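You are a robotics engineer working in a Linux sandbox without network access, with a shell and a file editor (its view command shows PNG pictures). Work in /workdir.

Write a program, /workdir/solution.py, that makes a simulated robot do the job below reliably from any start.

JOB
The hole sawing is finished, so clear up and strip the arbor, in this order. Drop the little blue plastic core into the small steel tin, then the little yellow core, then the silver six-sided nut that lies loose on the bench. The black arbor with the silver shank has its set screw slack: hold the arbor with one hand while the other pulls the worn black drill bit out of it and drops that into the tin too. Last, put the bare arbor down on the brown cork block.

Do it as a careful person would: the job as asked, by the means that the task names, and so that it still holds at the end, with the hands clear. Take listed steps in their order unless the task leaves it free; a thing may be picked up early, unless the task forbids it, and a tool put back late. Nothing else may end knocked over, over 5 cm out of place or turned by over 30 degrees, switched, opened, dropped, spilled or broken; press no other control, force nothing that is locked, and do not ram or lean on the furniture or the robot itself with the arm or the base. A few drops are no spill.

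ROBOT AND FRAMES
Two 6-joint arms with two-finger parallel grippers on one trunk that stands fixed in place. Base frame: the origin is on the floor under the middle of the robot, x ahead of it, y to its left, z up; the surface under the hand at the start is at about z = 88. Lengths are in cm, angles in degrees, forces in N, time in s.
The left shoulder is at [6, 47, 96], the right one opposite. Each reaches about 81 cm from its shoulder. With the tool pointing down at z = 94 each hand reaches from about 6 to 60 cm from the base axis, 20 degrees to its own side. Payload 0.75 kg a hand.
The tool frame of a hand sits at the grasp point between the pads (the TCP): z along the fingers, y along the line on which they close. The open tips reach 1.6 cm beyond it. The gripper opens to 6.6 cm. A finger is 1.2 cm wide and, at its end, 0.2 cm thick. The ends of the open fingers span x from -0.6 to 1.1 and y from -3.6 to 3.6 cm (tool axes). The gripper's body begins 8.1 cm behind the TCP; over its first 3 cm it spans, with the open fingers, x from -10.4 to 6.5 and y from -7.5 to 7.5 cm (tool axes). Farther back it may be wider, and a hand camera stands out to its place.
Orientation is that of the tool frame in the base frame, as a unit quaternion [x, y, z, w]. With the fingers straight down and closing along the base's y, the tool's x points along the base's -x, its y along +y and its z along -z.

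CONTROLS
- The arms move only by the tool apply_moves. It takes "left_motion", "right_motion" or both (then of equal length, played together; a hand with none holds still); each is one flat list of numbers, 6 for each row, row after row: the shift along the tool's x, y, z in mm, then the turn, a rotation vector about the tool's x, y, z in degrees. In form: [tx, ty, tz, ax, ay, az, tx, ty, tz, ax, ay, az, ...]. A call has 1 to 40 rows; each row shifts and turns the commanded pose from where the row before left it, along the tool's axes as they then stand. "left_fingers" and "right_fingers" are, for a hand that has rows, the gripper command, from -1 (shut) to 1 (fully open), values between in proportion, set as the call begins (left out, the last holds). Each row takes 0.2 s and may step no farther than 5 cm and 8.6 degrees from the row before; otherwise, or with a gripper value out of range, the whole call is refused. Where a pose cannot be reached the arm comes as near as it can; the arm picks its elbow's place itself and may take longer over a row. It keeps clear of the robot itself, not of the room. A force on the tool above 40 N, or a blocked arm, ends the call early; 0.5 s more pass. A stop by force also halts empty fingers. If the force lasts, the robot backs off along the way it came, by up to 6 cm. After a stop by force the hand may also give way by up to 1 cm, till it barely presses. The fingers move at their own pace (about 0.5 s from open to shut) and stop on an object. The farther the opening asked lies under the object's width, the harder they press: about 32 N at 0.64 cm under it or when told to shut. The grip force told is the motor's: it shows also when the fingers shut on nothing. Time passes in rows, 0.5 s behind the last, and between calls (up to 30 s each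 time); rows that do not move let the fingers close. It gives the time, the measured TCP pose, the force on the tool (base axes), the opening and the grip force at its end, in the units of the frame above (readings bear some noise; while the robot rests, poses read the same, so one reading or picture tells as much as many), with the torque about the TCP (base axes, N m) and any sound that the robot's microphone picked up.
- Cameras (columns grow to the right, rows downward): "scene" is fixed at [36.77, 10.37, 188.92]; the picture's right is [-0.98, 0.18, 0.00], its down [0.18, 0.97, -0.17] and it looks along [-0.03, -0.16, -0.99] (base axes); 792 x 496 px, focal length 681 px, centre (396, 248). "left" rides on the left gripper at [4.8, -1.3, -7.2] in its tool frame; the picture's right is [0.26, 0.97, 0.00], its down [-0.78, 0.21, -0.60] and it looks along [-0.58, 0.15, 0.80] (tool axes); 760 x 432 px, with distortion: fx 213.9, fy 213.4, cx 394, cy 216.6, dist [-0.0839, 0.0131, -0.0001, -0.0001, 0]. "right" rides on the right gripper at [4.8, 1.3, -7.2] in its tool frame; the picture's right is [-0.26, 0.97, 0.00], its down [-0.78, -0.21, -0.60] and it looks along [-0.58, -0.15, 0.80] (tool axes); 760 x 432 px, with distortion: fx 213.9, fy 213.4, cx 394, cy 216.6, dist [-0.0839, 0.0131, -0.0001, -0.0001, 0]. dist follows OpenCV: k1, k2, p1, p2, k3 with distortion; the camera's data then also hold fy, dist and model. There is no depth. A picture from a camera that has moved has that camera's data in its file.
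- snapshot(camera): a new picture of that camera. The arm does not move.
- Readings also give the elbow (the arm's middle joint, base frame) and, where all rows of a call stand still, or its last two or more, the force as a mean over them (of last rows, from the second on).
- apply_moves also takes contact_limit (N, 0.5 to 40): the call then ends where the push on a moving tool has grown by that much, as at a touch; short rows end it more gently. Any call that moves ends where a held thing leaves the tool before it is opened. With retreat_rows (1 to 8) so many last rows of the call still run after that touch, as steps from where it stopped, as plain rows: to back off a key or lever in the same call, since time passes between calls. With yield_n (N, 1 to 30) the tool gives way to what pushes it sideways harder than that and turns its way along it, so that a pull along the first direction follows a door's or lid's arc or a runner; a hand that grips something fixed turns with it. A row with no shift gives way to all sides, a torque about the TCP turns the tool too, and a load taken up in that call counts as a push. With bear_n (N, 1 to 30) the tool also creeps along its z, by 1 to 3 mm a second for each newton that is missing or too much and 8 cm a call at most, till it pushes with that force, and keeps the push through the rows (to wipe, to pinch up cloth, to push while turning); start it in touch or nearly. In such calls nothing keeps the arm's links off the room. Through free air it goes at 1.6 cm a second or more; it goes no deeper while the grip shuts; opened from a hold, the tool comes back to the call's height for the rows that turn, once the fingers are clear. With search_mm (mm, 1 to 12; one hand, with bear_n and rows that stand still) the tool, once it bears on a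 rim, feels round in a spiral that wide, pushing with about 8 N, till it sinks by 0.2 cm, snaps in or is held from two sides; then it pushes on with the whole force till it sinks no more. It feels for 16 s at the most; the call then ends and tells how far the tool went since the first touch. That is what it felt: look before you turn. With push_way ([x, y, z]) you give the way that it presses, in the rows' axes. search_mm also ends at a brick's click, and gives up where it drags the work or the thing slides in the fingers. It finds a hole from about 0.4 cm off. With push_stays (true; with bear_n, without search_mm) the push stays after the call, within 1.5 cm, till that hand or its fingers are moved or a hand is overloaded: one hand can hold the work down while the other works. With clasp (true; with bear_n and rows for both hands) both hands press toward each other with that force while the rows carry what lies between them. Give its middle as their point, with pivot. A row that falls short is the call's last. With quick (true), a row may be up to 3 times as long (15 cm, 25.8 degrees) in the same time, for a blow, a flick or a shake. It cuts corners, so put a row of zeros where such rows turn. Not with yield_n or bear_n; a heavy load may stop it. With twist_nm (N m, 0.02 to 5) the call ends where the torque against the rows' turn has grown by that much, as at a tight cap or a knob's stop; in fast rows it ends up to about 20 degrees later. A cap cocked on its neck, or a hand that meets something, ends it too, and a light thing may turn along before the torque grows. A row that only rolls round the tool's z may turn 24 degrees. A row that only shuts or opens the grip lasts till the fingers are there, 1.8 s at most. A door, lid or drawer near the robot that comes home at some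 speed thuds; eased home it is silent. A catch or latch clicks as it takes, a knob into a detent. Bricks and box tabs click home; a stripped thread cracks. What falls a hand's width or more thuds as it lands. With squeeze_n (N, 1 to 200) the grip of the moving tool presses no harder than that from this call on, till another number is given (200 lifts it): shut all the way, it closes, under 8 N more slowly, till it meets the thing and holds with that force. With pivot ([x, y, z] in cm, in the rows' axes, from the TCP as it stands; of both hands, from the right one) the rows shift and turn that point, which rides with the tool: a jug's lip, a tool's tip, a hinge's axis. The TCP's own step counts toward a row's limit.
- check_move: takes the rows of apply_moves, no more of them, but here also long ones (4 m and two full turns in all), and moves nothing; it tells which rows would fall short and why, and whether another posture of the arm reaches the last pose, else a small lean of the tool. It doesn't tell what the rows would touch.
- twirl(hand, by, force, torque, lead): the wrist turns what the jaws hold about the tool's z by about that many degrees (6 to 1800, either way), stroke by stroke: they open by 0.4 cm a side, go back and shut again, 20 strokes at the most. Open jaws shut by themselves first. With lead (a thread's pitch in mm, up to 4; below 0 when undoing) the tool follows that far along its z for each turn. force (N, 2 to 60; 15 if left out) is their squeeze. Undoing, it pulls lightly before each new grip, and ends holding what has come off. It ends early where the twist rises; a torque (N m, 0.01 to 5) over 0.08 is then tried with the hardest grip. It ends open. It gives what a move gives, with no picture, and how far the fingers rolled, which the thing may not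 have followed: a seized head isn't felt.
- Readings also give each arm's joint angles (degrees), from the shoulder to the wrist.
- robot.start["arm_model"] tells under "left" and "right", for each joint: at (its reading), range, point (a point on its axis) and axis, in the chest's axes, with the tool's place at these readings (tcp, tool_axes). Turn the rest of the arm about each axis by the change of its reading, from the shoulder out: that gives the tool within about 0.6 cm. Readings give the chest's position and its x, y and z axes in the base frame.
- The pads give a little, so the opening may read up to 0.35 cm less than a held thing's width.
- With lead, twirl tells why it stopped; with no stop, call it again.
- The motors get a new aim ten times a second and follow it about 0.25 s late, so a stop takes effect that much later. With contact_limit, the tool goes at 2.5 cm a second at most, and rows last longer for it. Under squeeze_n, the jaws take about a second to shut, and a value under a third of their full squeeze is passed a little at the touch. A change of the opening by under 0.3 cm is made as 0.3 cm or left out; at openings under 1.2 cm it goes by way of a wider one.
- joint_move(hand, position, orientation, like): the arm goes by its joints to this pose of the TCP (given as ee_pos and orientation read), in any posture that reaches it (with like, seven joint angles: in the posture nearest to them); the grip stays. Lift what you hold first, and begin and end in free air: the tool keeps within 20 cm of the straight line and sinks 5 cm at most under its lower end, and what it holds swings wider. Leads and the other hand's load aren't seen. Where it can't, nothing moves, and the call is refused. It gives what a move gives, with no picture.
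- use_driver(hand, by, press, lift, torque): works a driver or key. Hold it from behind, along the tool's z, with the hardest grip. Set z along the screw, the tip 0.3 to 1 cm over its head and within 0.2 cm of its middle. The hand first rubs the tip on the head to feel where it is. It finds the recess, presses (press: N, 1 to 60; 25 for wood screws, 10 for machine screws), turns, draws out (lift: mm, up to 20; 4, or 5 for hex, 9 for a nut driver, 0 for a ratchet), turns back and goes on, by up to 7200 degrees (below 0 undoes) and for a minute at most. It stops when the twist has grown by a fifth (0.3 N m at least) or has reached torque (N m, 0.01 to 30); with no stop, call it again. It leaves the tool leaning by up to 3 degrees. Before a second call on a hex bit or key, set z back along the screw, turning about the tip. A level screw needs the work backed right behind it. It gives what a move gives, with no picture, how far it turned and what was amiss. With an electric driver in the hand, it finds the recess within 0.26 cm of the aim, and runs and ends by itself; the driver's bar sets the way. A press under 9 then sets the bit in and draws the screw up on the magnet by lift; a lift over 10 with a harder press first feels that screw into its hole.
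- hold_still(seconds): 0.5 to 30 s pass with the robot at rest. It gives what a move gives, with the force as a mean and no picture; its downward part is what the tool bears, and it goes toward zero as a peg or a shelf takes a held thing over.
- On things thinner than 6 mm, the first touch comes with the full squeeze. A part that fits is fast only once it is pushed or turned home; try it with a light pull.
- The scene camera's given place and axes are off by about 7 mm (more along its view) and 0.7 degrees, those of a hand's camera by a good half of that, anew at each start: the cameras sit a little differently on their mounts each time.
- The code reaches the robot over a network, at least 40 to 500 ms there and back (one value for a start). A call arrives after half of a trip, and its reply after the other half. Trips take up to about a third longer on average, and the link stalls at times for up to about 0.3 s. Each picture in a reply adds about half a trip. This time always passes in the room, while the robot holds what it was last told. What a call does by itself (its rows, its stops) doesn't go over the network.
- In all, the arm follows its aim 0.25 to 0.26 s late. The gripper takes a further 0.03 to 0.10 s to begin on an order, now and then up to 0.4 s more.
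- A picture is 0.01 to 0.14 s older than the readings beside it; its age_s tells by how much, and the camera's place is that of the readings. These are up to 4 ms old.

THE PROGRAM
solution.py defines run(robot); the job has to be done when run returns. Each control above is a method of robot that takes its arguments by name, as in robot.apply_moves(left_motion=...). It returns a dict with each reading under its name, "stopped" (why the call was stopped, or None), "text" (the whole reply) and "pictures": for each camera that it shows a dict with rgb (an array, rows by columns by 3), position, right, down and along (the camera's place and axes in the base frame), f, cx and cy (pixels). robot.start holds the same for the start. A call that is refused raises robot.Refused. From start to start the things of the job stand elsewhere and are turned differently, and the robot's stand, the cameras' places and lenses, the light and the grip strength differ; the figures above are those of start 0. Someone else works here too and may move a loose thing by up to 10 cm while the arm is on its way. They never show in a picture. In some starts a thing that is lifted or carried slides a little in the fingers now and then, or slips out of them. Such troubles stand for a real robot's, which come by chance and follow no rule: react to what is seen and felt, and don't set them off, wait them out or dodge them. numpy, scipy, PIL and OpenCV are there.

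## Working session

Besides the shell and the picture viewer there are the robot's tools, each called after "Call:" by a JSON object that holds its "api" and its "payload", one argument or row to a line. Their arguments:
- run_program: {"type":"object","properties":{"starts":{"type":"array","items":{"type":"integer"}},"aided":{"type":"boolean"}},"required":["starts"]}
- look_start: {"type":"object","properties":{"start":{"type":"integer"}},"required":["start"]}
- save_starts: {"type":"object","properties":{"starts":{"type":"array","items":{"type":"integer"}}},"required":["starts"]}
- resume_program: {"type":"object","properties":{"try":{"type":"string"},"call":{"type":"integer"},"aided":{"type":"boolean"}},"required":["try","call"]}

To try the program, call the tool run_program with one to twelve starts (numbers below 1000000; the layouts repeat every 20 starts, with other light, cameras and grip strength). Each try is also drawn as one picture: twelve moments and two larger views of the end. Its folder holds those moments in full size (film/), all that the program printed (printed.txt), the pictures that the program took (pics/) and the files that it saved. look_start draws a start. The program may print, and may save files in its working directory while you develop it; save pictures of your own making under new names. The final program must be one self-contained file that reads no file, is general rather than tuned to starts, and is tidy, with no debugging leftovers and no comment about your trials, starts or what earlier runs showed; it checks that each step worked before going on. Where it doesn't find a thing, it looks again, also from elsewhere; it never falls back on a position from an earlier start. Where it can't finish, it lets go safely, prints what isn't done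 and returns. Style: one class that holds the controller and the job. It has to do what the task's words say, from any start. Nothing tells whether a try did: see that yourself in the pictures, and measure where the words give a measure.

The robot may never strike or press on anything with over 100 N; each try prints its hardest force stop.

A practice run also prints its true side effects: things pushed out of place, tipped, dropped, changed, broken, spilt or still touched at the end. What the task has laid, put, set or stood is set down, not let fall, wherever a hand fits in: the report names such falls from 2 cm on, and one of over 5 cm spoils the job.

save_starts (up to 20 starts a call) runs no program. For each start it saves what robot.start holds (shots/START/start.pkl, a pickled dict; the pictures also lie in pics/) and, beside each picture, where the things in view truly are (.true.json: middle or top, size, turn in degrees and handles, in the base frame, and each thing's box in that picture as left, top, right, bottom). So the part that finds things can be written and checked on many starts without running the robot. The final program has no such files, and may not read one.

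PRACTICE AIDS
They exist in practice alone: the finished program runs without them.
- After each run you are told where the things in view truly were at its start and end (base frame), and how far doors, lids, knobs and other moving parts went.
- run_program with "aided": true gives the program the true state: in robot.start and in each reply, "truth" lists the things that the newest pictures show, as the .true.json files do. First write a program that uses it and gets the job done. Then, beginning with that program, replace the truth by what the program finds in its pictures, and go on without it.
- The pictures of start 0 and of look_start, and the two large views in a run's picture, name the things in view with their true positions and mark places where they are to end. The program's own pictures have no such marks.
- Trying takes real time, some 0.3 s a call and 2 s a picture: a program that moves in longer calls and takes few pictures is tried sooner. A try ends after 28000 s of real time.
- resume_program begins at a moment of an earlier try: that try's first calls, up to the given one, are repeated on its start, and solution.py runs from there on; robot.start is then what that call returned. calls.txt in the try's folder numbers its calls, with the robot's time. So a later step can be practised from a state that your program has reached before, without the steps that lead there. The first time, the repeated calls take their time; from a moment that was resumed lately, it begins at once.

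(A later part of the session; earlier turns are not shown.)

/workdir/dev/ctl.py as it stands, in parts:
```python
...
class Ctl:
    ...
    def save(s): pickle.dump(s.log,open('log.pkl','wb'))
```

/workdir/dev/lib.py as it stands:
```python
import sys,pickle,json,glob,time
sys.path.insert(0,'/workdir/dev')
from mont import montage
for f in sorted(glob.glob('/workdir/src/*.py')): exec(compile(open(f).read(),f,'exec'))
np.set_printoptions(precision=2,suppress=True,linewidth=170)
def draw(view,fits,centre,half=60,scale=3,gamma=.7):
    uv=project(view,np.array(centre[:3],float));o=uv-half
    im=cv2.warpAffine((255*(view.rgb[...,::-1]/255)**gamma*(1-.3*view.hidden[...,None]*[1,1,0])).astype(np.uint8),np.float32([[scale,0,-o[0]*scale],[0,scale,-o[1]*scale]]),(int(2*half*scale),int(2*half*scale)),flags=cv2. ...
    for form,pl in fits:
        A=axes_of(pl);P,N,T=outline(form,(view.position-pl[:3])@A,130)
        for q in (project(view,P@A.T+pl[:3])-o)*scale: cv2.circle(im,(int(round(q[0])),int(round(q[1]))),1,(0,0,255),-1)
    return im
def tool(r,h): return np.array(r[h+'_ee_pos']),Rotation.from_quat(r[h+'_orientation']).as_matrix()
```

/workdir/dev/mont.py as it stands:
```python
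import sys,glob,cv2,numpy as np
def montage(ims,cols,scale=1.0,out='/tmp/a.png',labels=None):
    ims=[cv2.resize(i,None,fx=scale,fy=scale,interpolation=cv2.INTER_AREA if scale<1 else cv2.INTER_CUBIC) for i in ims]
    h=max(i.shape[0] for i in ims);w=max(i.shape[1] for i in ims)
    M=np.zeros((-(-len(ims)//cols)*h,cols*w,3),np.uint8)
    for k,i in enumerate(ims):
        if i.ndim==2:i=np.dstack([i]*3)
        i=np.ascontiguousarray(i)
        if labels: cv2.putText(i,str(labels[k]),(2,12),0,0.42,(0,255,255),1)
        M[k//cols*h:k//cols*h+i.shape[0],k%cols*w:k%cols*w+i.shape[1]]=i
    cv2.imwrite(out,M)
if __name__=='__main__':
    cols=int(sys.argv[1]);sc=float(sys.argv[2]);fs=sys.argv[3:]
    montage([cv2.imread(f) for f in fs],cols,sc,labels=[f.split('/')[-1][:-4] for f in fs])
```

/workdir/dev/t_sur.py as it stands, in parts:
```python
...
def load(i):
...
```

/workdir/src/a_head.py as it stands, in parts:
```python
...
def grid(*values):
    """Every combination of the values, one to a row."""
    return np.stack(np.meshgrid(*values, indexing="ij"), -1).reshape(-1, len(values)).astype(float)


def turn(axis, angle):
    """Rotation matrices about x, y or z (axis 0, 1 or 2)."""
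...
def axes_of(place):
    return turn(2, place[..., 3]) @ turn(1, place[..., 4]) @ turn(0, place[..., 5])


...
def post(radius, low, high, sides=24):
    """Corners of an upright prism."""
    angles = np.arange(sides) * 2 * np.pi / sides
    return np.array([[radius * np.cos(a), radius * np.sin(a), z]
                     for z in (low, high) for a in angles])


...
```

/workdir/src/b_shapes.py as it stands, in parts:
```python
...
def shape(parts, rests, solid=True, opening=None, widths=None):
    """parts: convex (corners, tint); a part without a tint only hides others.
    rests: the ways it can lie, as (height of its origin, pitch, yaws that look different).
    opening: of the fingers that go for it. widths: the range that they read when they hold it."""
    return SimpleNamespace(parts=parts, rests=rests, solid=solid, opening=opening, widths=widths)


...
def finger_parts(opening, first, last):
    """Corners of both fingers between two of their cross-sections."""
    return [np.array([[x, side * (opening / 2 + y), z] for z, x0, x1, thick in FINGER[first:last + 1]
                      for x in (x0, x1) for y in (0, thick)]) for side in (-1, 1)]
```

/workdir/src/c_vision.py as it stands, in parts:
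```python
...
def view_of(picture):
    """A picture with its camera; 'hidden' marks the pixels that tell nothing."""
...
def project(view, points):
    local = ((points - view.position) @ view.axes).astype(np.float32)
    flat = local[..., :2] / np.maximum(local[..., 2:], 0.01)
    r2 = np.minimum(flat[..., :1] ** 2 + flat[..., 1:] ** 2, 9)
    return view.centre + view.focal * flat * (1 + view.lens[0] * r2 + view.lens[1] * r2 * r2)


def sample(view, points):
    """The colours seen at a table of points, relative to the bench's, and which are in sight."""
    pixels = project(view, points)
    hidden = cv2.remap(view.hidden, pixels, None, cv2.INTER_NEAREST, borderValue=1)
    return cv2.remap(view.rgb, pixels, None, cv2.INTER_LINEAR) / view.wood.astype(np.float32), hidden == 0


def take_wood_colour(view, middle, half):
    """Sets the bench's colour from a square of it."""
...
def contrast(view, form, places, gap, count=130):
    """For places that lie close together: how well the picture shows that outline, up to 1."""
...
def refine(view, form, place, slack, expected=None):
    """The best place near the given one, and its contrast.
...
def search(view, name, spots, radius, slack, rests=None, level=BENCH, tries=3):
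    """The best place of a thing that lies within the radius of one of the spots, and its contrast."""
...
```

View /tmp/a.png

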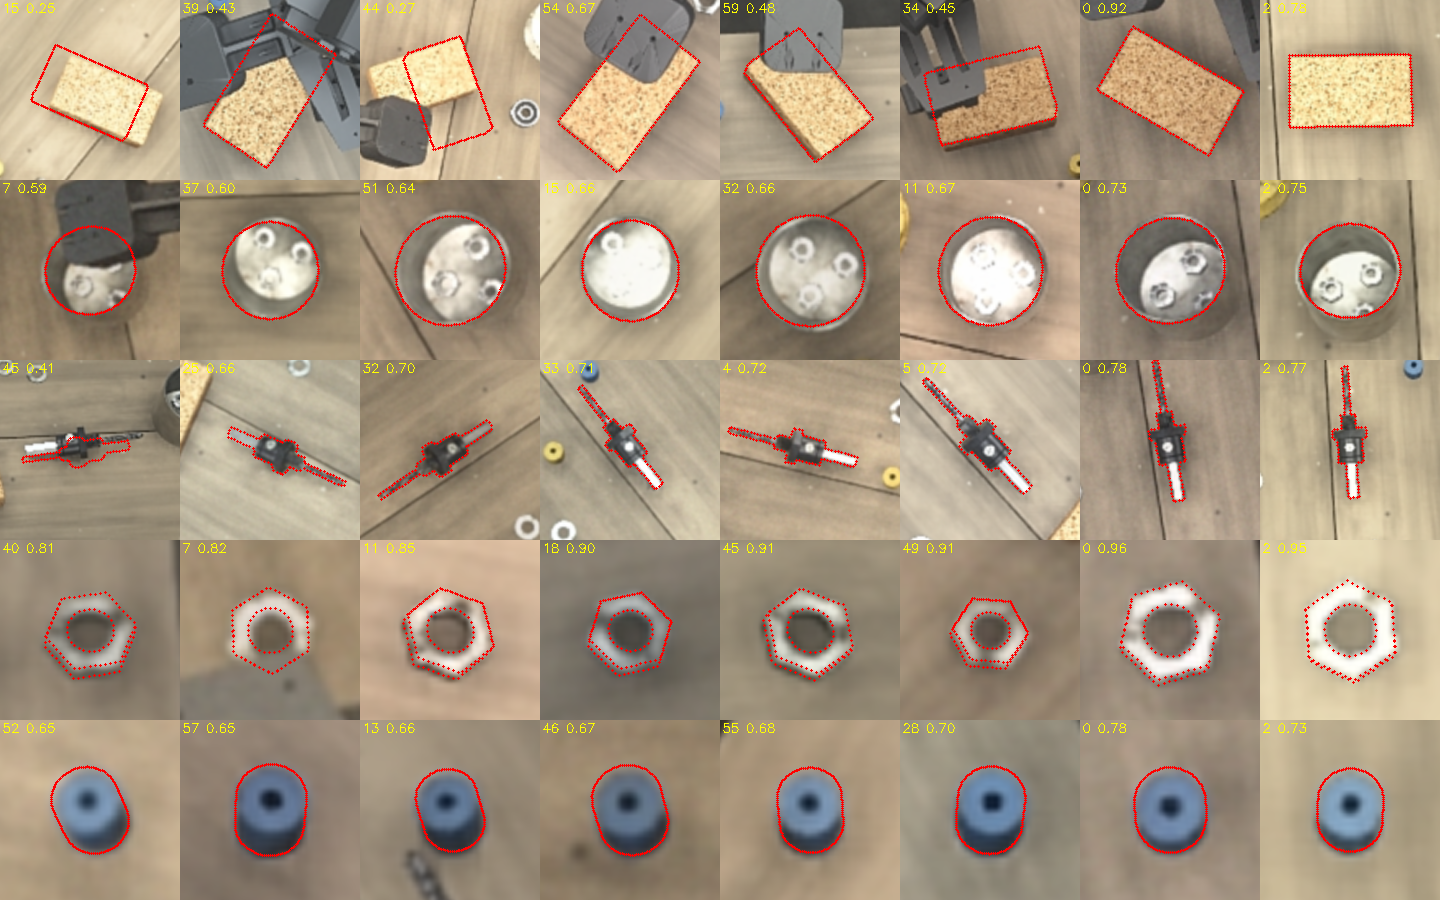

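```bash
cd /workdir/dev; cat > t_nut.py <<'E'
from t_sur import *
O=pickle.load(open('/tmp/O.pkl','rb'));F=[]
for i in range(60):
    v,T=load(i)
    for o in O:
        if o[0]==i and o[1]=='nut':
            pl=o[4];A=axes_of(pl)
            def ring(r,off=0,n=24): 
                c=sample(v,(post(r,0,0,n)[:n]@turn(2,off).T@A.T+pl[:3])[None])[0][0];return c
            L=[np.median(ring(r).mean(1)) for r in(.3,.6,1.0,1.8)]
            c=np.median(ring(1.0),0);h=np.median(ring(.3),0)
            hexa=(ring(1.27,0,6).mean()-ring(1.27,30,6).mean())/(abs(L[2]-L[3])+.1)
            F.append([i,o[3],o[5],o[6][1],*L,np.log(c[2]/c[0]),np.log(h[2]/h[0]),hexa,(L[2]-L[1])/(L[2]-L[0]+1e-3)])
F=np.array(F,float);np.save('/tmp/F.npy',F)
t=F[F[:,1]==1];f=F[(F[:,1]==0)&(F[:,2]>.8)]
print('nut washer L.3 L.6 L1 L1.8 chroma holechroma hexa holesize');print(np.percentile(t[:,2:],[0,3,10,50,90,100],axis=0));print(len(f));print(np.percentile(f[:,2:],[0,10,50,90,97,100],axis=0))
g=f[(f[:,-1]>.55)&(f[:,6]-f[:,4]>.15)];print(g)
E
python3 t_nut.py; cat > t_hand.py <<'E'
from lib import *
for d in ('003_start0','003_start7','007_start17'):
    log=pickle.load(open(f'/workdir/runs/{d}/log.pkl','rb'))
    print(d,[(k,e[0],list(e[1]['pictures'])[0][0]) for k,e in enumerate(log)])
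print(log[1][1]['truth'][:3])
E
python3 t_hand.py
```

```text
nut washer L.3 L.6 L1 L1.8 chroma holechroma hexa holesize
[[ 0.81  0.81  0.55  0.55  1.09  0.78  0.13 -0.01  0.15  0.59]
 [ 0.84  0.84  0.58  0.6   1.17  0.82  0.15  0.    0.27  0.68]
 [ 0.92  0.88  0.59  0.64  1.32  0.85  0.17  0.01  0.33  0.75]
 [ 0.96  0.94  0.66  0.76  1.46  0.91  0.2   0.04  0.4   0.89]
 [ 0.99  0.98  0.75  0.87  1.63  1.01  0.24  0.06  0.51  0.99]
 [ 1.    0.99  0.87  1.01  1.75  1.11  0.27  0.08  0.65  1.07]]
290
[[  0.81   0.76   0.44   0.52   0.55   0.78  -0.34  -0.51  -0.76 -43.16]
 [  0.84   0.87   0.74   0.8    0.83   0.88   0.14   0.    -0.08  -0.74]
 [  0.92   0.98   0.87   1.12   1.36   0.96   0.22   0.04   0.03   0.52]
 [  0.97   1.     0.97   1.25   1.62   1.     0.31   0.68   0.12   1.9 ]
 [  0.98   1.     1.12   1.3    1.69   1.02   0.37   0.71   0.19   4.9 ]
 [  0.99   1.     1.7    1.68   1.78   1.28   0.42   0.74   0.63  35.69]]
[[ 0.    0.    0.86  0.99  0.83  1.14  1.52  0.97  0.19  0.02 -0.01  0.56]
 [ 0.    0.    0.87  0.98  0.88  1.11  1.47  0.94  0.18  0.01 -0.02  0.61]
 [ 0.    0.    0.95  0.86  0.69  0.85  1.24  0.89  0.22  0.14  0.08  0.7 ]
 [ 0.    0.    0.82  0.96  0.87  1.1   1.41  0.97  0.18  0.02 -0.04  0.56]
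 [ 2.    0.    0.91  0.98  0.94  1.12  1.38  0.96  0.23  0.03 -0.07  0.6 ]
 [ 2.    0.    0.93  0.99  0.88  0.67  1.17  1.03  0.26  0.23  0.16  1.73]
 [ 4.    0.    0.94  0.99  1.09  0.8   1.34  0.94  0.25  0.21 -0.03  2.18]
 [ 5.    0.    0.89  0.96  0.93  1.1   1.39  0.99  0.17  0.03  0.07  0.63]
 [ 6.    0.    0.94  1.    0.83  1.1   1.52  0.98  0.27  0.   -0.05  0.62]
 [ 6.    0.    0.93  1.    0.82  1.1   1.5   0.97  0.26  0.    0.02  0.59]
 [ 8.    0.    0.91  0.97  0.83  0.66  1.02  0.97  0.24  0.2   0.13  1.93]
 [10.    0.    0.97  1.    0.84  1.12  1.58  0.97  0.27  0.03  0.03  0.62]
 [10.    0.    0.96  1.    0.81  1.02  1.57  0.97  0.27  0.01 -0.01  0.72]
 [10.    0.    0.97  1.    0.86  1.13  1.57  0.94  0.27  0.    0.05  0.63]
 [11.    0.    0.95  0.99  0.87  1.05  1.31  0.96  0.28  0.03  0.1   0.59]
 [11.    0.    0.9   0.98  0.68  0.62  0.93  0.89  0.28  0.17  0.35  1.23]
 [13.    0.    0.94  1.    0.87  1.2   1.6   0.95  0.2   0.03  0.05  0.55]
 [13.    0.    0.98  0.93  0.99  0.78  1.35  0.95  0.25  0.23  0.09  1.6 ]
 [14.    0.    0.95  0.99  0.89  1.12  1.51  0.93  0.18  0.04 -0.06  0.63]
 [14.    0.    0.94  0.99  0.89  1.17  1.51  0.96  0.18  0.04  0.07  0.55]
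 [14.    0.    0.95  0.99  0.93  0.73  1.1   1.03  0.2   0.2  -0.25  2.19]
 [16.    0.    0.91  0.97  0.93  1.08  1.33  0.98  0.21  0.   -0.06  0.61]
 [16.    0.    0.89  0.97  0.88  1.03  1.32  0.98  0.21  0.01  0.14  0.66]
 [16.    0.    0.89  0.98  0.9   1.08  1.32  0.95  0.21  0.01  0.02  0.56]
 [20.    0.    0.89  0.98  0.84  1.09  1.43  0.96  0.18  0.03 -0.01  0.57]
 [20.    0.    0.89  0.97  0.86  1.05  1.39  0.93  0.19  0.02  0.08  0.63]
 [20.    0.    0.88  0.96  0.83  1.03  1.34  0.95  0.18  0.03  0.04  0.59]
 [20.    0.    0.94  0.99  0.9   0.65  1.13  0.95  0.22  0.2  -0.1   2.1 ]
 [21.    0.    0.98  1.    0.84  1.12  1.66  0.97  0.21  0.02  0.07  0.66]
 [21.    0.    0.96  1.    0.84  1.18  1.64  0.97  0.2   0.03  0.04  0.57]
 [21.    0.    0.98  1.    0.83  1.12  1.66  0.94  0.21  0.03  0.04  0.65]
 [23.    0.    0.91  0.97  0.89  1.08  1.32  0.93  0.19  0.03  0.06  0.57]
 [23.    0.    0.87  0.96  0.86  1.04  1.3   0.96  0.18  0.03 -0.05  0.59]
 [23.    0.    0.92  0.98  0.85  0.65  1.09  0.98  0.22  0.21  0.01  1.83]
 [24.    0.    0.95  0.99  0.97  0.63  1.22  0.99  0.18  0.16  0.08  2.33]
 [26.    0.    0.95  0.91  1.01  0.81  1.28  0.93  0.23  0.21 -0.16  1.73]
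 [27.    0.    0.97  1.    0.85  1.2   1.69  0.97  0.16  0.05  0.04  0.58]
 [28.    0.    0.94  0.99  0.84  1.1   1.56  0.93  0.19  0.02 -0.08  0.64]
 [28.    0.    0.94  0.99  0.81  1.09  1.56  0.95  0.19  0.03  0.04  0.63]
 [28.    0.    0.94  0.99  0.84  1.16  1.56  0.95  0.19  0.01  0.04  0.55]
 [29.    0.    0.98  1.    0.82  1.18  1.64  0.94  0.21  0.02  0.01  0.56]
 [30.    0.    0.86  0.79  1.01  0.88  1.19  0.98  0.2   0.19 -0.21  1.68]
 [31.    0.    0.94  0.99  0.93  1.2   1.59  0.96  0.23  0.02  0.02  0.59]
 [31.    0.    0.93  0.99  0.88  1.13  1.58  1.    0.23  0.02 -0.    0.64]
 [31.    0.    0.92  0.99  0.87  1.13  1.6   0.99  0.23  0.03 -0.01  0.64]
 [32.    0.    0.89  0.83  0.8   0.78  1.03  0.91  0.25  0.18  0.06  1.09]
 [34.    0.    0.92  1.    0.89  1.22  1.66  1.    0.21  0.02  0.03  0.57]
 [34.    0.    0.91  1.    0.92  1.2   1.65  0.96  0.22  0.03  0.02  0.61]
 [34.    0.    0.92  1.    0.88  1.14  1.62  0.99  0.21  0.03  0.06  0.65]
 [34.    0.    0.96  1.    0.83  0.81  1.28  1.01  0.24  0.22 -0.01  1.04]
 [35.    0.    0.93  0.87  0.87  0.82  1.17  1.06  0.23  0.19 -0.12  1.16]
 [36.    0.    0.97  1.    0.9   1.21  1.63  0.95  0.19  0.03  0.04  0.58]
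 [36.    0.    0.9   0.86  0.82  0.69  1.01  0.89  0.23  0.19  0.04  1.63]
 [38.    0.    0.94  0.99  0.87  0.77  1.18  0.94  0.28  0.21 -0.17  1.32]
 [39.    0.    0.87  0.97  0.78  1.02  1.43  0.96  0.13  0.03 -0.01  0.62]
 [39.    0.    0.86  0.97  0.8   1.02  1.41  0.93  0.13  0.02 -0.05  0.64]
 [39.    0.    0.85  0.97  0.81  1.01  1.39  0.95  0.13  0.02  0.01  0.65]
 [41.    0.    0.95  0.86  0.84  0.63  1.1   0.91  0.21  0.18 -0.03  1.84]
 [42.    0.    0.94  0.99  0.87  1.11  1.48  0.97  0.16  0.03  0.05  0.62]
 [42.    0.    0.93  0.99  0.87  1.12  1.5   0.95  0.15  0.03 -0.03  0.6 ]
 [42.    0.    0.94  0.86  0.76  0.72  1.12  0.91  0.18  0.14 -0.45  1.11]
 [45.    0.    0.87  0.97  0.88  1.04  1.35  0.96  0.17  0.04  0.13  0.65]
 [45.    0.    0.84  0.95  0.89  1.    1.27  0.93  0.16  0.04  0.01  0.71]
 [45.    0.    0.82  0.92  0.87  0.94  1.2   0.96  0.16  0.05  0.19  0.8 ]
 [46.    0.    0.99  1.    0.93  1.29  1.78  0.98  0.24 -0.    0.04  0.57]
 [53.    0.    0.81  0.78  0.44  0.58  0.83  1.28  0.09  0.02 -0.01  0.64]
 [55.    0.    0.91  0.99  0.87  1.09  1.38  0.97  0.23  0.02  0.12  0.56]
 [57.    0.    0.96  1.    0.85  1.18  1.76  0.99  0.22  0.05  0.08  0.63]
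 [57.    0.    0.96  1.    0.89  1.16  1.77  0.98  0.22  0.04 -0.01  0.7 ]
 [57.    0.    0.97  1.    0.87  1.24  1.77  1.01  0.22  0.04  0.03  0.59]
 [58.    0.    0.86  0.95  0.86  1.04  1.26  0.94  0.15  0.04  0.11  0.55]
 [58.    0.    0.9   0.89  0.91  0.95  1.18  0.93  0.23  0.2  -0.16  0.85]
 [59.    0.    0.92  0.98  0.9   1.11  1.42  0.98  0.18  0.04  0.03  0.6 ]]
003_start0 [(0, 'start', 's'), (1, 'park', 's'), (2, 'core', 'r'), (3, 'core', 'r'), (4, 'core', 'r'), (5, 'core', 'r'), (6, 'core', 'r'), (7, 'core', 'r'), (8, 'nut', 'r'), (9, 'nut', 'r'), (10, 'nut', 'r'), (11, 'tin', 'r'), (12, 'tin', 'r'), (13, 'arbor', 'r'), (14, 'arbor', 'r'), (15, 'arbor', 'r'), (16, 'shut', 'r'), (17, 'cork', 'l'), (18, 'cork', 'l'), (19, 'end', 's')]
003_start7 [(0, 'start', 's'), (1, 'park', 's'), (2, 'core', 'r'), (3, 'core', 'r'), (4, 'core', 'r'), (5, 'core', 'r'), (6, 'core', 'r'), (7, 'core', 'r'), (8, 'nut', 'r'), (9, 'nut', 'r'), (10, 'nut', 'r'), (11, 'tin', 'r'), (12, 'tin', 'r'), (13, 'arbor', 'r'), (14, 'arbor', 'r'), (15, 'arbor', 'r'), (16, 'shut', 'r'), (17, 'cork', 'l'), (18, 'cork', 'l'), (19, 'end', 's')]
007_start17 [(0, 'park', 's'), (1, 'hover', 'l'), (2, 'pre', 'l'), (3, 'at', 'l'), (4, 'held', 'l'), (5, 'shown', 'l'), (6, 'shown', 's'), (7, 'hover', 'r'), (8, 'pre', 'r'), (9, 'at', 'r'), (10, 'at', 's'), (11, 'held', 'r'), (12, 'pull', 'r'), (13, 'pull', 'r'), (14, 'pull', 'r'), (15, 'after', 'l'), (16, 'after', 's')]
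[{'name': 'plastic core offcut', 'centre': [29.8, 3.5, 89.0], 'size': [1.9, 1.9, 2.0], 'yaw': -96.0, 'tilt': 0, 'foot_top_z': [88.0, 90.0]}, {'name': 'small tin', 'centre': [51.8, -5.8, 91.0], 'size': [7.6, 7.6, 6.0], 'yaw': 97.0, 'tilt': 0, 'foot_top_z': [88.0, 94.0]}, {'name': 'plastic core offcut', 'centre': [40.6, -0.7, 89.0], 'size': [1.9, 1.9, 2.0], 'yaw': 60.0, 'tilt': 0, 'foot_top_z': [88.0, 90.0]}]
```

```bash
cd /workdir; cat > src/e_hand.py <<'E'


def in_tool_frame(view, position, axes):
    return SimpleNamespace(**{**vars(view), "position": (view.position - position) @ axes, "axes": axes.T @ view.axes})


def fit_fingers(view, opening):
    """For a view in the tool frame: how far the fingertips show from their place, and how well."""
    form = shape([(part, DARK) for part in finger_parts(opening, 0, 1)]
                 + [(part, None) for part in finger_parts(opening, 1, 3)], None)
    steps = np.arange(-1.0, 1.01, 0.1)
    places = grid(steps, steps, [-0.5, 0, 0.5], [0], [0], [0])
    start = places[np.argmax(contrast(view, form, places, 0.2))]
    place, score = refine(view, form, start, np.array([2.0, 2, 2, 0, 0, 0]), np.zeros(6))
    return place[:3], score


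def hide(view, corners, margin):
    """Marks the pixels that a convex body covers."""
    pairs = corners[:, None, None] + (corners[None, :, None] - corners[:, None, None]) * np.linspace(0, 1, 4)[:, None]
    hull = np.int32(cv2.convexHull(np.float32(project(view, pairs.reshape(-1, 3)))))
    cv2.fillConvexPoly(view.hidden, hull, 1)
    cv2.polylines(view.hidden, [hull], True, 1, 2 * margin)
E
cd dev; cat > t_hand.py <<'E'
from lib import *
NM={'core':'blue core','nut':'nut','tin':'tin','arbor':'arbor with bit','cork':'cork block'}
TN={'nut':'arbor nut','tin':'small tin','arbor':'drill arbor','cork':'sanding block'}
SL={'blue core':[1,1,.8,0,0,0],'nut':[1,1,.8,30,3,3],'tin':[2,2,1,0,3,3],'cork block':[2,2,1,20,3,3],'arbor with bit':[1,1,.8,20,4,0]}
def hv(e,off):
    h=list(e[1]['pictures'])[0];v=view_of(e[1]['pictures'][h]);p,R=tool(e[2],h);w=e[2][h+'_width']
    take_wood_colour(v,p,10)
    if w>6.4:
        o,s=fit_fingers(in_tool_frame(v,p,R),w);off.setdefault(h,[]).append(o)
    v.position=v.position-R@np.median(off[h],0)
    for k in range(4):
        for c in finger_parts(w,k,k+1): hide(v,c@R.T+p,3)
    take_wood_colour(v,p,10)
    return v,p,R
if __name__=='__main__':
  ims=[];L=[]
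  for d in ('003_start0','003_start7'):
    log=pickle.load(open(f'/workdir/runs/{d}/log.pkl','rb'));off={}
    for k,e in enumerate(log):
        if e[0] not in NM: continue
        v,p,R=hv(e,off);n=NM[e[0]]
        tr=[t for t in e[1]['truth'] if t['name']==TN.get(e[0],'plastic core offcut')]
        if not tr: continue
        t=tr[0];t0=time.time();pl,s=search(v,n,[t['centre']],2.5,np.array(SL[n],float))
        print(d[-1],k,n,'%.2f'%s,pl[:3]-t['centre'],pl[3:],t['yaw'],'%.1fs'%(time.time()-t0))
        dist=np.linalg.norm(pl[:3]-v.position);half=213*{'tin':6.5,'cork block':9,'arbor with bit':9}.get(n,2.5)/dist
        ims.append(draw(v,[(SHAPES[n],pl)],pl,half,90/half));L.append(f'{k} {s:.2f}')
  montage(ims,8,labels=L)
E
python3 t_hand.py
```

```text
0 2 blue core 0.72 [ 0.5   0.71 -0.42] [0. 0. 0.] 109.0 0.2s
0 3 blue core 0.71 [ 0.21  0.62 -0.26] [-0.  0.  0.] 109.0 0.2s
0 4 blue core 0.70 [ 0.05  0.63 -0.19] [0. 0. 0.] 109.0 0.2s
0 5 blue core 0.78 [ 0.92  0.08 -0.34] [-0.  0.  0.] 109.0 0.2s
0 6 blue core 0.76 [ 0.6   0.35 -0.56] [-0. -0.  0.] 109.0 0.2s
0 7 blue core 0.20 [ 0.74 -0.27 -0.14] [100.  90.   0.] 109.0 0.2s
0 8 nut 0.97 [0.46 0.77 0.13] [62.38 -0.45 -0.19] -174.0 0.2s
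0 9 nut 0.96 [ 0.27  0.76 -0.03] [ 5.69 -1.52  1.18] -174.0 0.2s
0 10 nut 0.94 [0.05 0.72 0.17] [ 5.36 -1.44  0.69] -174.0 0.2s
0 11 tin 0.84 [0.19 0.25 3.62] [-0.    0.29 -0.1 ] 9.0 0.1s
0 12 tin 0.85 [0.22 0.39 3.03] [ 0.   -1.35  0.16] 9.0 0.1s
0 13 arbor with bit 0.56 [ 0.44  0.13 -0.04] [266.8  -11.35   0.  ] 0.0 0.4s
0 14 arbor with bit 0.64 [0.09 0.08 0.03] [267.07 -11.33  -0.  ] 0.0 0.4s
0 15 arbor with bit 0.53 [-0.    0.04  0.12] [266.83 -12.2   -0.  ] 0.0 0.4sTraceback (most recent call last):
  File "/workdir/dev/t_hand.py", line 21, in <module>
    v,p,R=hv(e,off);n=NM[e[0]]
          ~~^^^^^^^
  File "/workdir/dev/t_hand.py", line 10, in hv
    v.position=v.position-R@np.median(off[h],0)
                                      ~~~^^^
KeyError: 'left'
```

View /tmp/a.png

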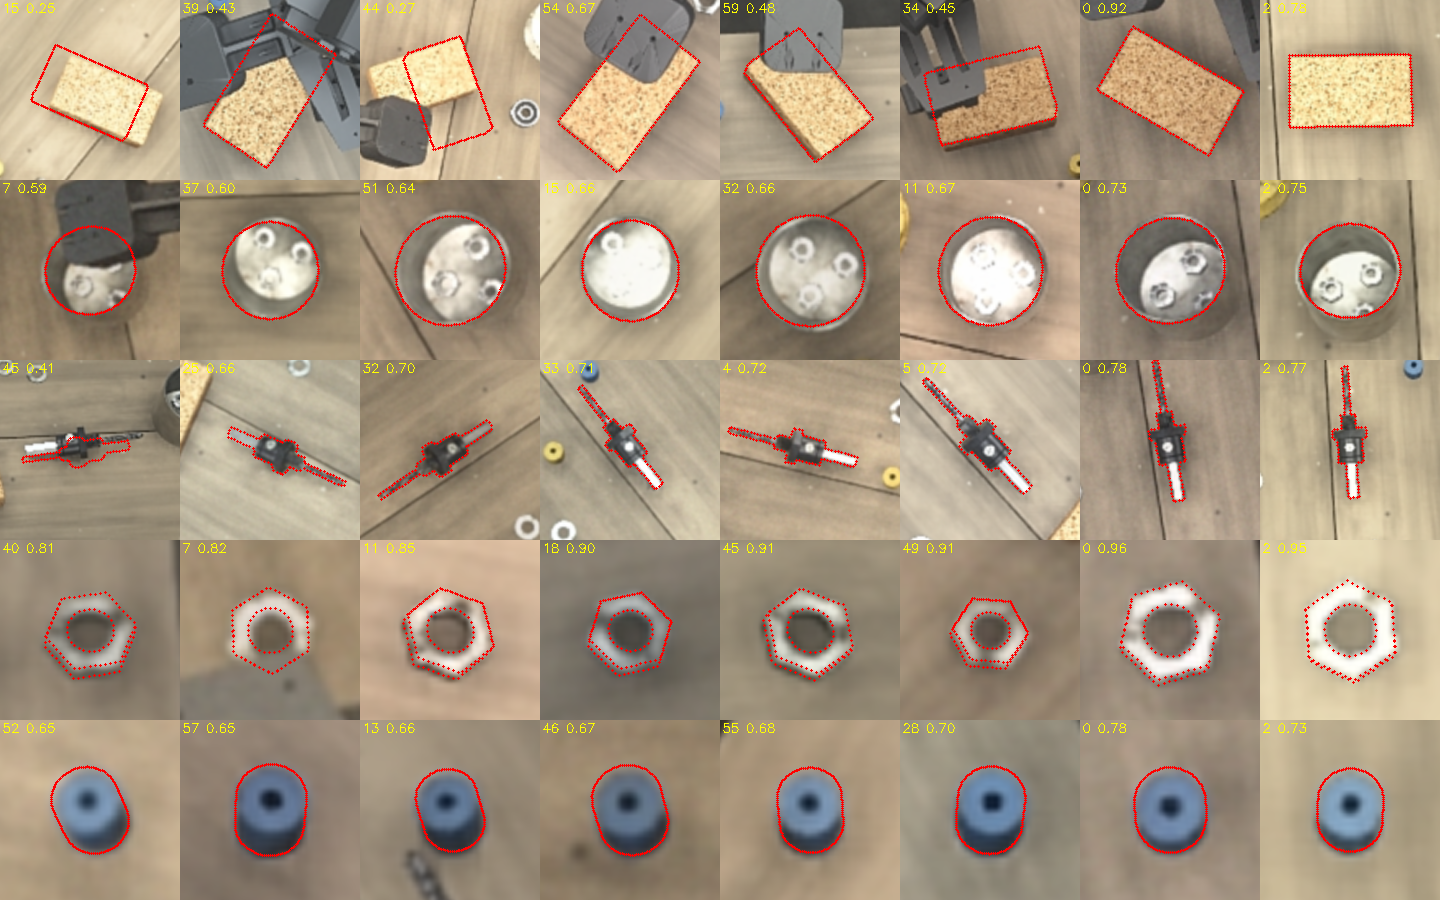

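```bash
cd /workdir/dev; sed -i "s/    if w>6.4:/    if w>6.4 or h not in off:/" t_hand.py; python3 t_hand.py | tail -n +15
```

```text
0 17 cork block 0.88 [0.72 0.24 0.82] [138.88  -0.02  -0.03] 140.0 0.2s
0 18 cork block 0.87 [0.55 0.03 0.79] [138.53   0.36   0.26] 140.0 0.2s
7 2 blue core 0.71 [-0.31  0.62 -0.16] [0. 0. 0.] -128.0 0.2s
7 3 blue core 0.70 [-2.92 -2.11 -0.26] [ 0. -0. -0.] -122.0 0.2s
7 4 blue core 0.67 [-0.29  0.14  0.02] [40. 90.  0.] -121.0 0.2s
7 5 blue core 0.64 [-0.8   0.81  0.03] [-0.  0.  0.] -121.0 0.2s
7 6 blue core 0.60 [-0.29  0.75 -0.2 ] [-0.  0. -0.] -121.0 0.2s
7 7 blue core 0.63 [-0.1   0.64 -0.09] [-0. -0. -0.] -121.0 0.2s
7 8 nut 0.95 [-0.74  0.56  0.01] [64.5  -0.43  1.91] 4.0 0.2s
7 9 nut 0.96 [-0.3   0.27 -0.31] [ 4.56 -1.41  1.49] 4.0 0.2s
7 10 nut 0.91 [-0.23  0.03  0.09] [ 7.63 -0.48  1.18] 4.0 0.2s
7 11 tin 0.75 [-0.16  0.63  3.64] [ 0.    0.23 -0.84] 115.0 0.1s
7 12 tin 0.77 [-0.23  0.25  3.25] [0.   0.33 0.59] 115.0 0.1s
7 13 arbor with bit 0.57 [-0.09  0.26  0.21] [272.98  -8.35   0.  ] 0.0 0.3s
7 14 arbor with bit 0.55 [ 0.05 -0.3   0.07] [270.67  -9.84   0.  ] 0.0 0.3s
7 15 arbor with bit 0.52 [ 0.14 -0.32  0.25] [270.88  -9.49  -0.  ] 0.0 0.3s
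7 17 cork block 0.81 [ 1.54 -1.49  2.26] [142.75   1.01  -0.13] -35.0 0.2s
7 18 cork block 0.85 [-0.21 -0.21  0.06] [142.25   1.46   0.35] -35.0 0.2s
```

View /tmp/a.png

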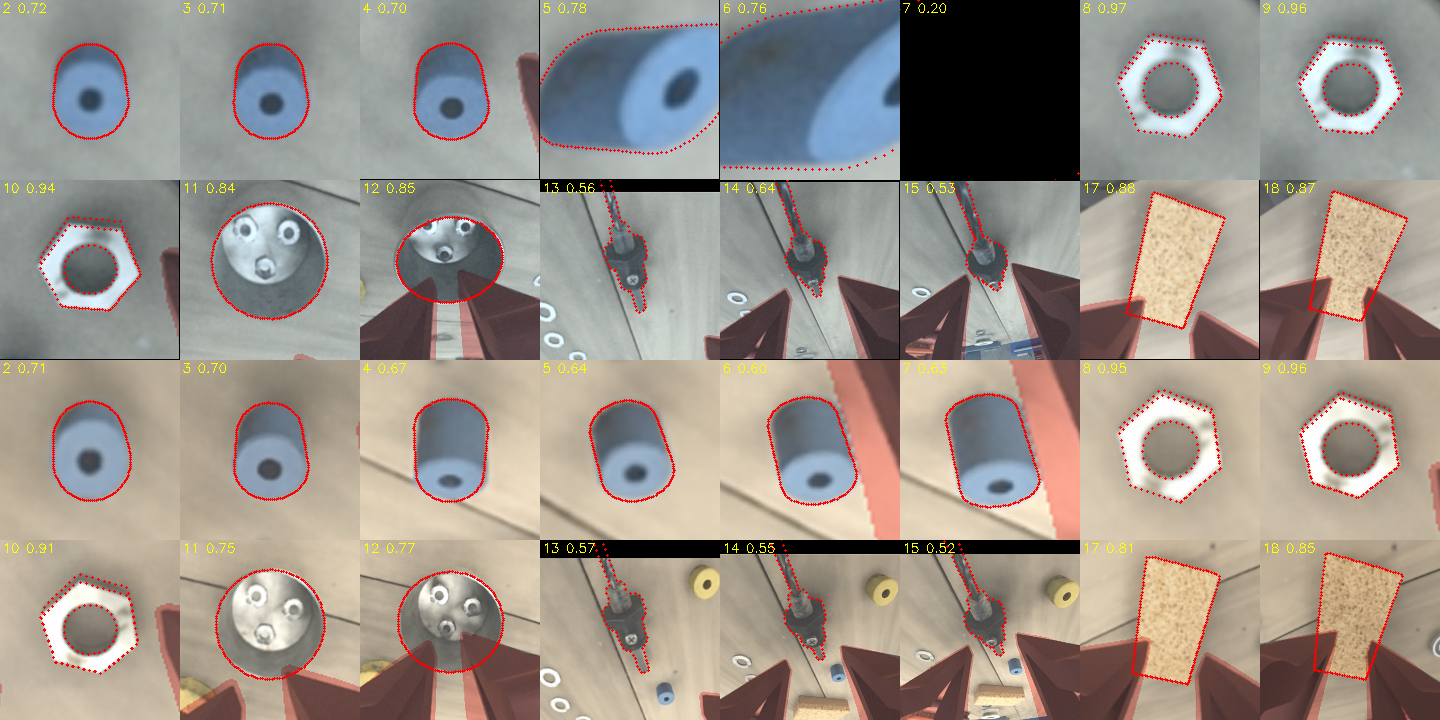

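```bash
cd /workdir/dev; cat > t_arb.py <<'E'
from t_hand import *
log=pickle.load(open('/workdir/runs/007_start17/log.pkl','rb'));off={};ims=[];L=[]
for k in (1,2,3,5,7,8,9,14,15):
    e=log[k];v,p,R=hv(e,off);T={t['name']:t for t in e[1]['truth']};n='arbor with bit' if k<14 else 'arbor'
    t=T['drill arbor'];c=np.array(t['centre'])
    pl,s=search(v,n,[c],2,np.array([1,1,.8,20,8,0.]),rests=[(c[2]-88,-11,range(250,291,6))])
    print(k,e[0],'%.2f'%s,pl[:3]-c,pl[3:],t['yaw'],t['tilt'],'tool',R.T@(pl[:3]-p))
    im=draw(v,[(SHAPES[n],pl)],pl[:3]+axes_of(pl)[:,0]*1.5,130,1.75);ims.append(im);L.append(f'{k} {s:.2f}')
montage(ims,3,labels=L)
E
python3 t_arb.py
```

```text
1 hover 0.63 [ 0.37 -0.24 -0.44] [268.51  -8.69  -0.  ] 0.0 78 tool [8.29 0.35 8.84]
2 pre 0.74 [-0.05 -0.71 -0.58] [269.01  -8.25   0.  ] 0.0 78 tool [2.23 0.01 5.17]
3 at 0.68 [-0.25 -0.82 -0.38] [269.7   -5.95  -0.  ] 0.0 78 tool [-0.24 -0.42  1.14]
5 shown 0.69 [-0.15 -0.43 -0.19] [271.63  -1.72  -0.  ] 0.0 78 tool [-0.04 -0.03  0.77]
7 hover 0.61 [0.1  0.14 1.03] [272.73  -5.11  -0.  ] 0.0 79 tool [ 4.98 -0.05 13.33]
8 pre 0.64 [ 0.25 -0.29  1.03] [272.66  -6.62   0.  ] 0.0 79 tool [4.51 0.1  9.16]
9 at 0.67 [ 0.38 -0.66  0.99] [272.3   -6.64   0.  ] 0.0 79 tool [4.22 0.19 5.26]
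14 pull 0.44 [-0.27 -0.1   0.65] [295.7  -13.76  -0.  ] -1.0 80 tool [ 8.61 -1.07 11.6 ]
15 after 0.69 [-0.11 -0.47 -0.12] [271.94   1.14  -0.  ] -1.0 80 tool [-0.08  0.01  0.8 ]
```

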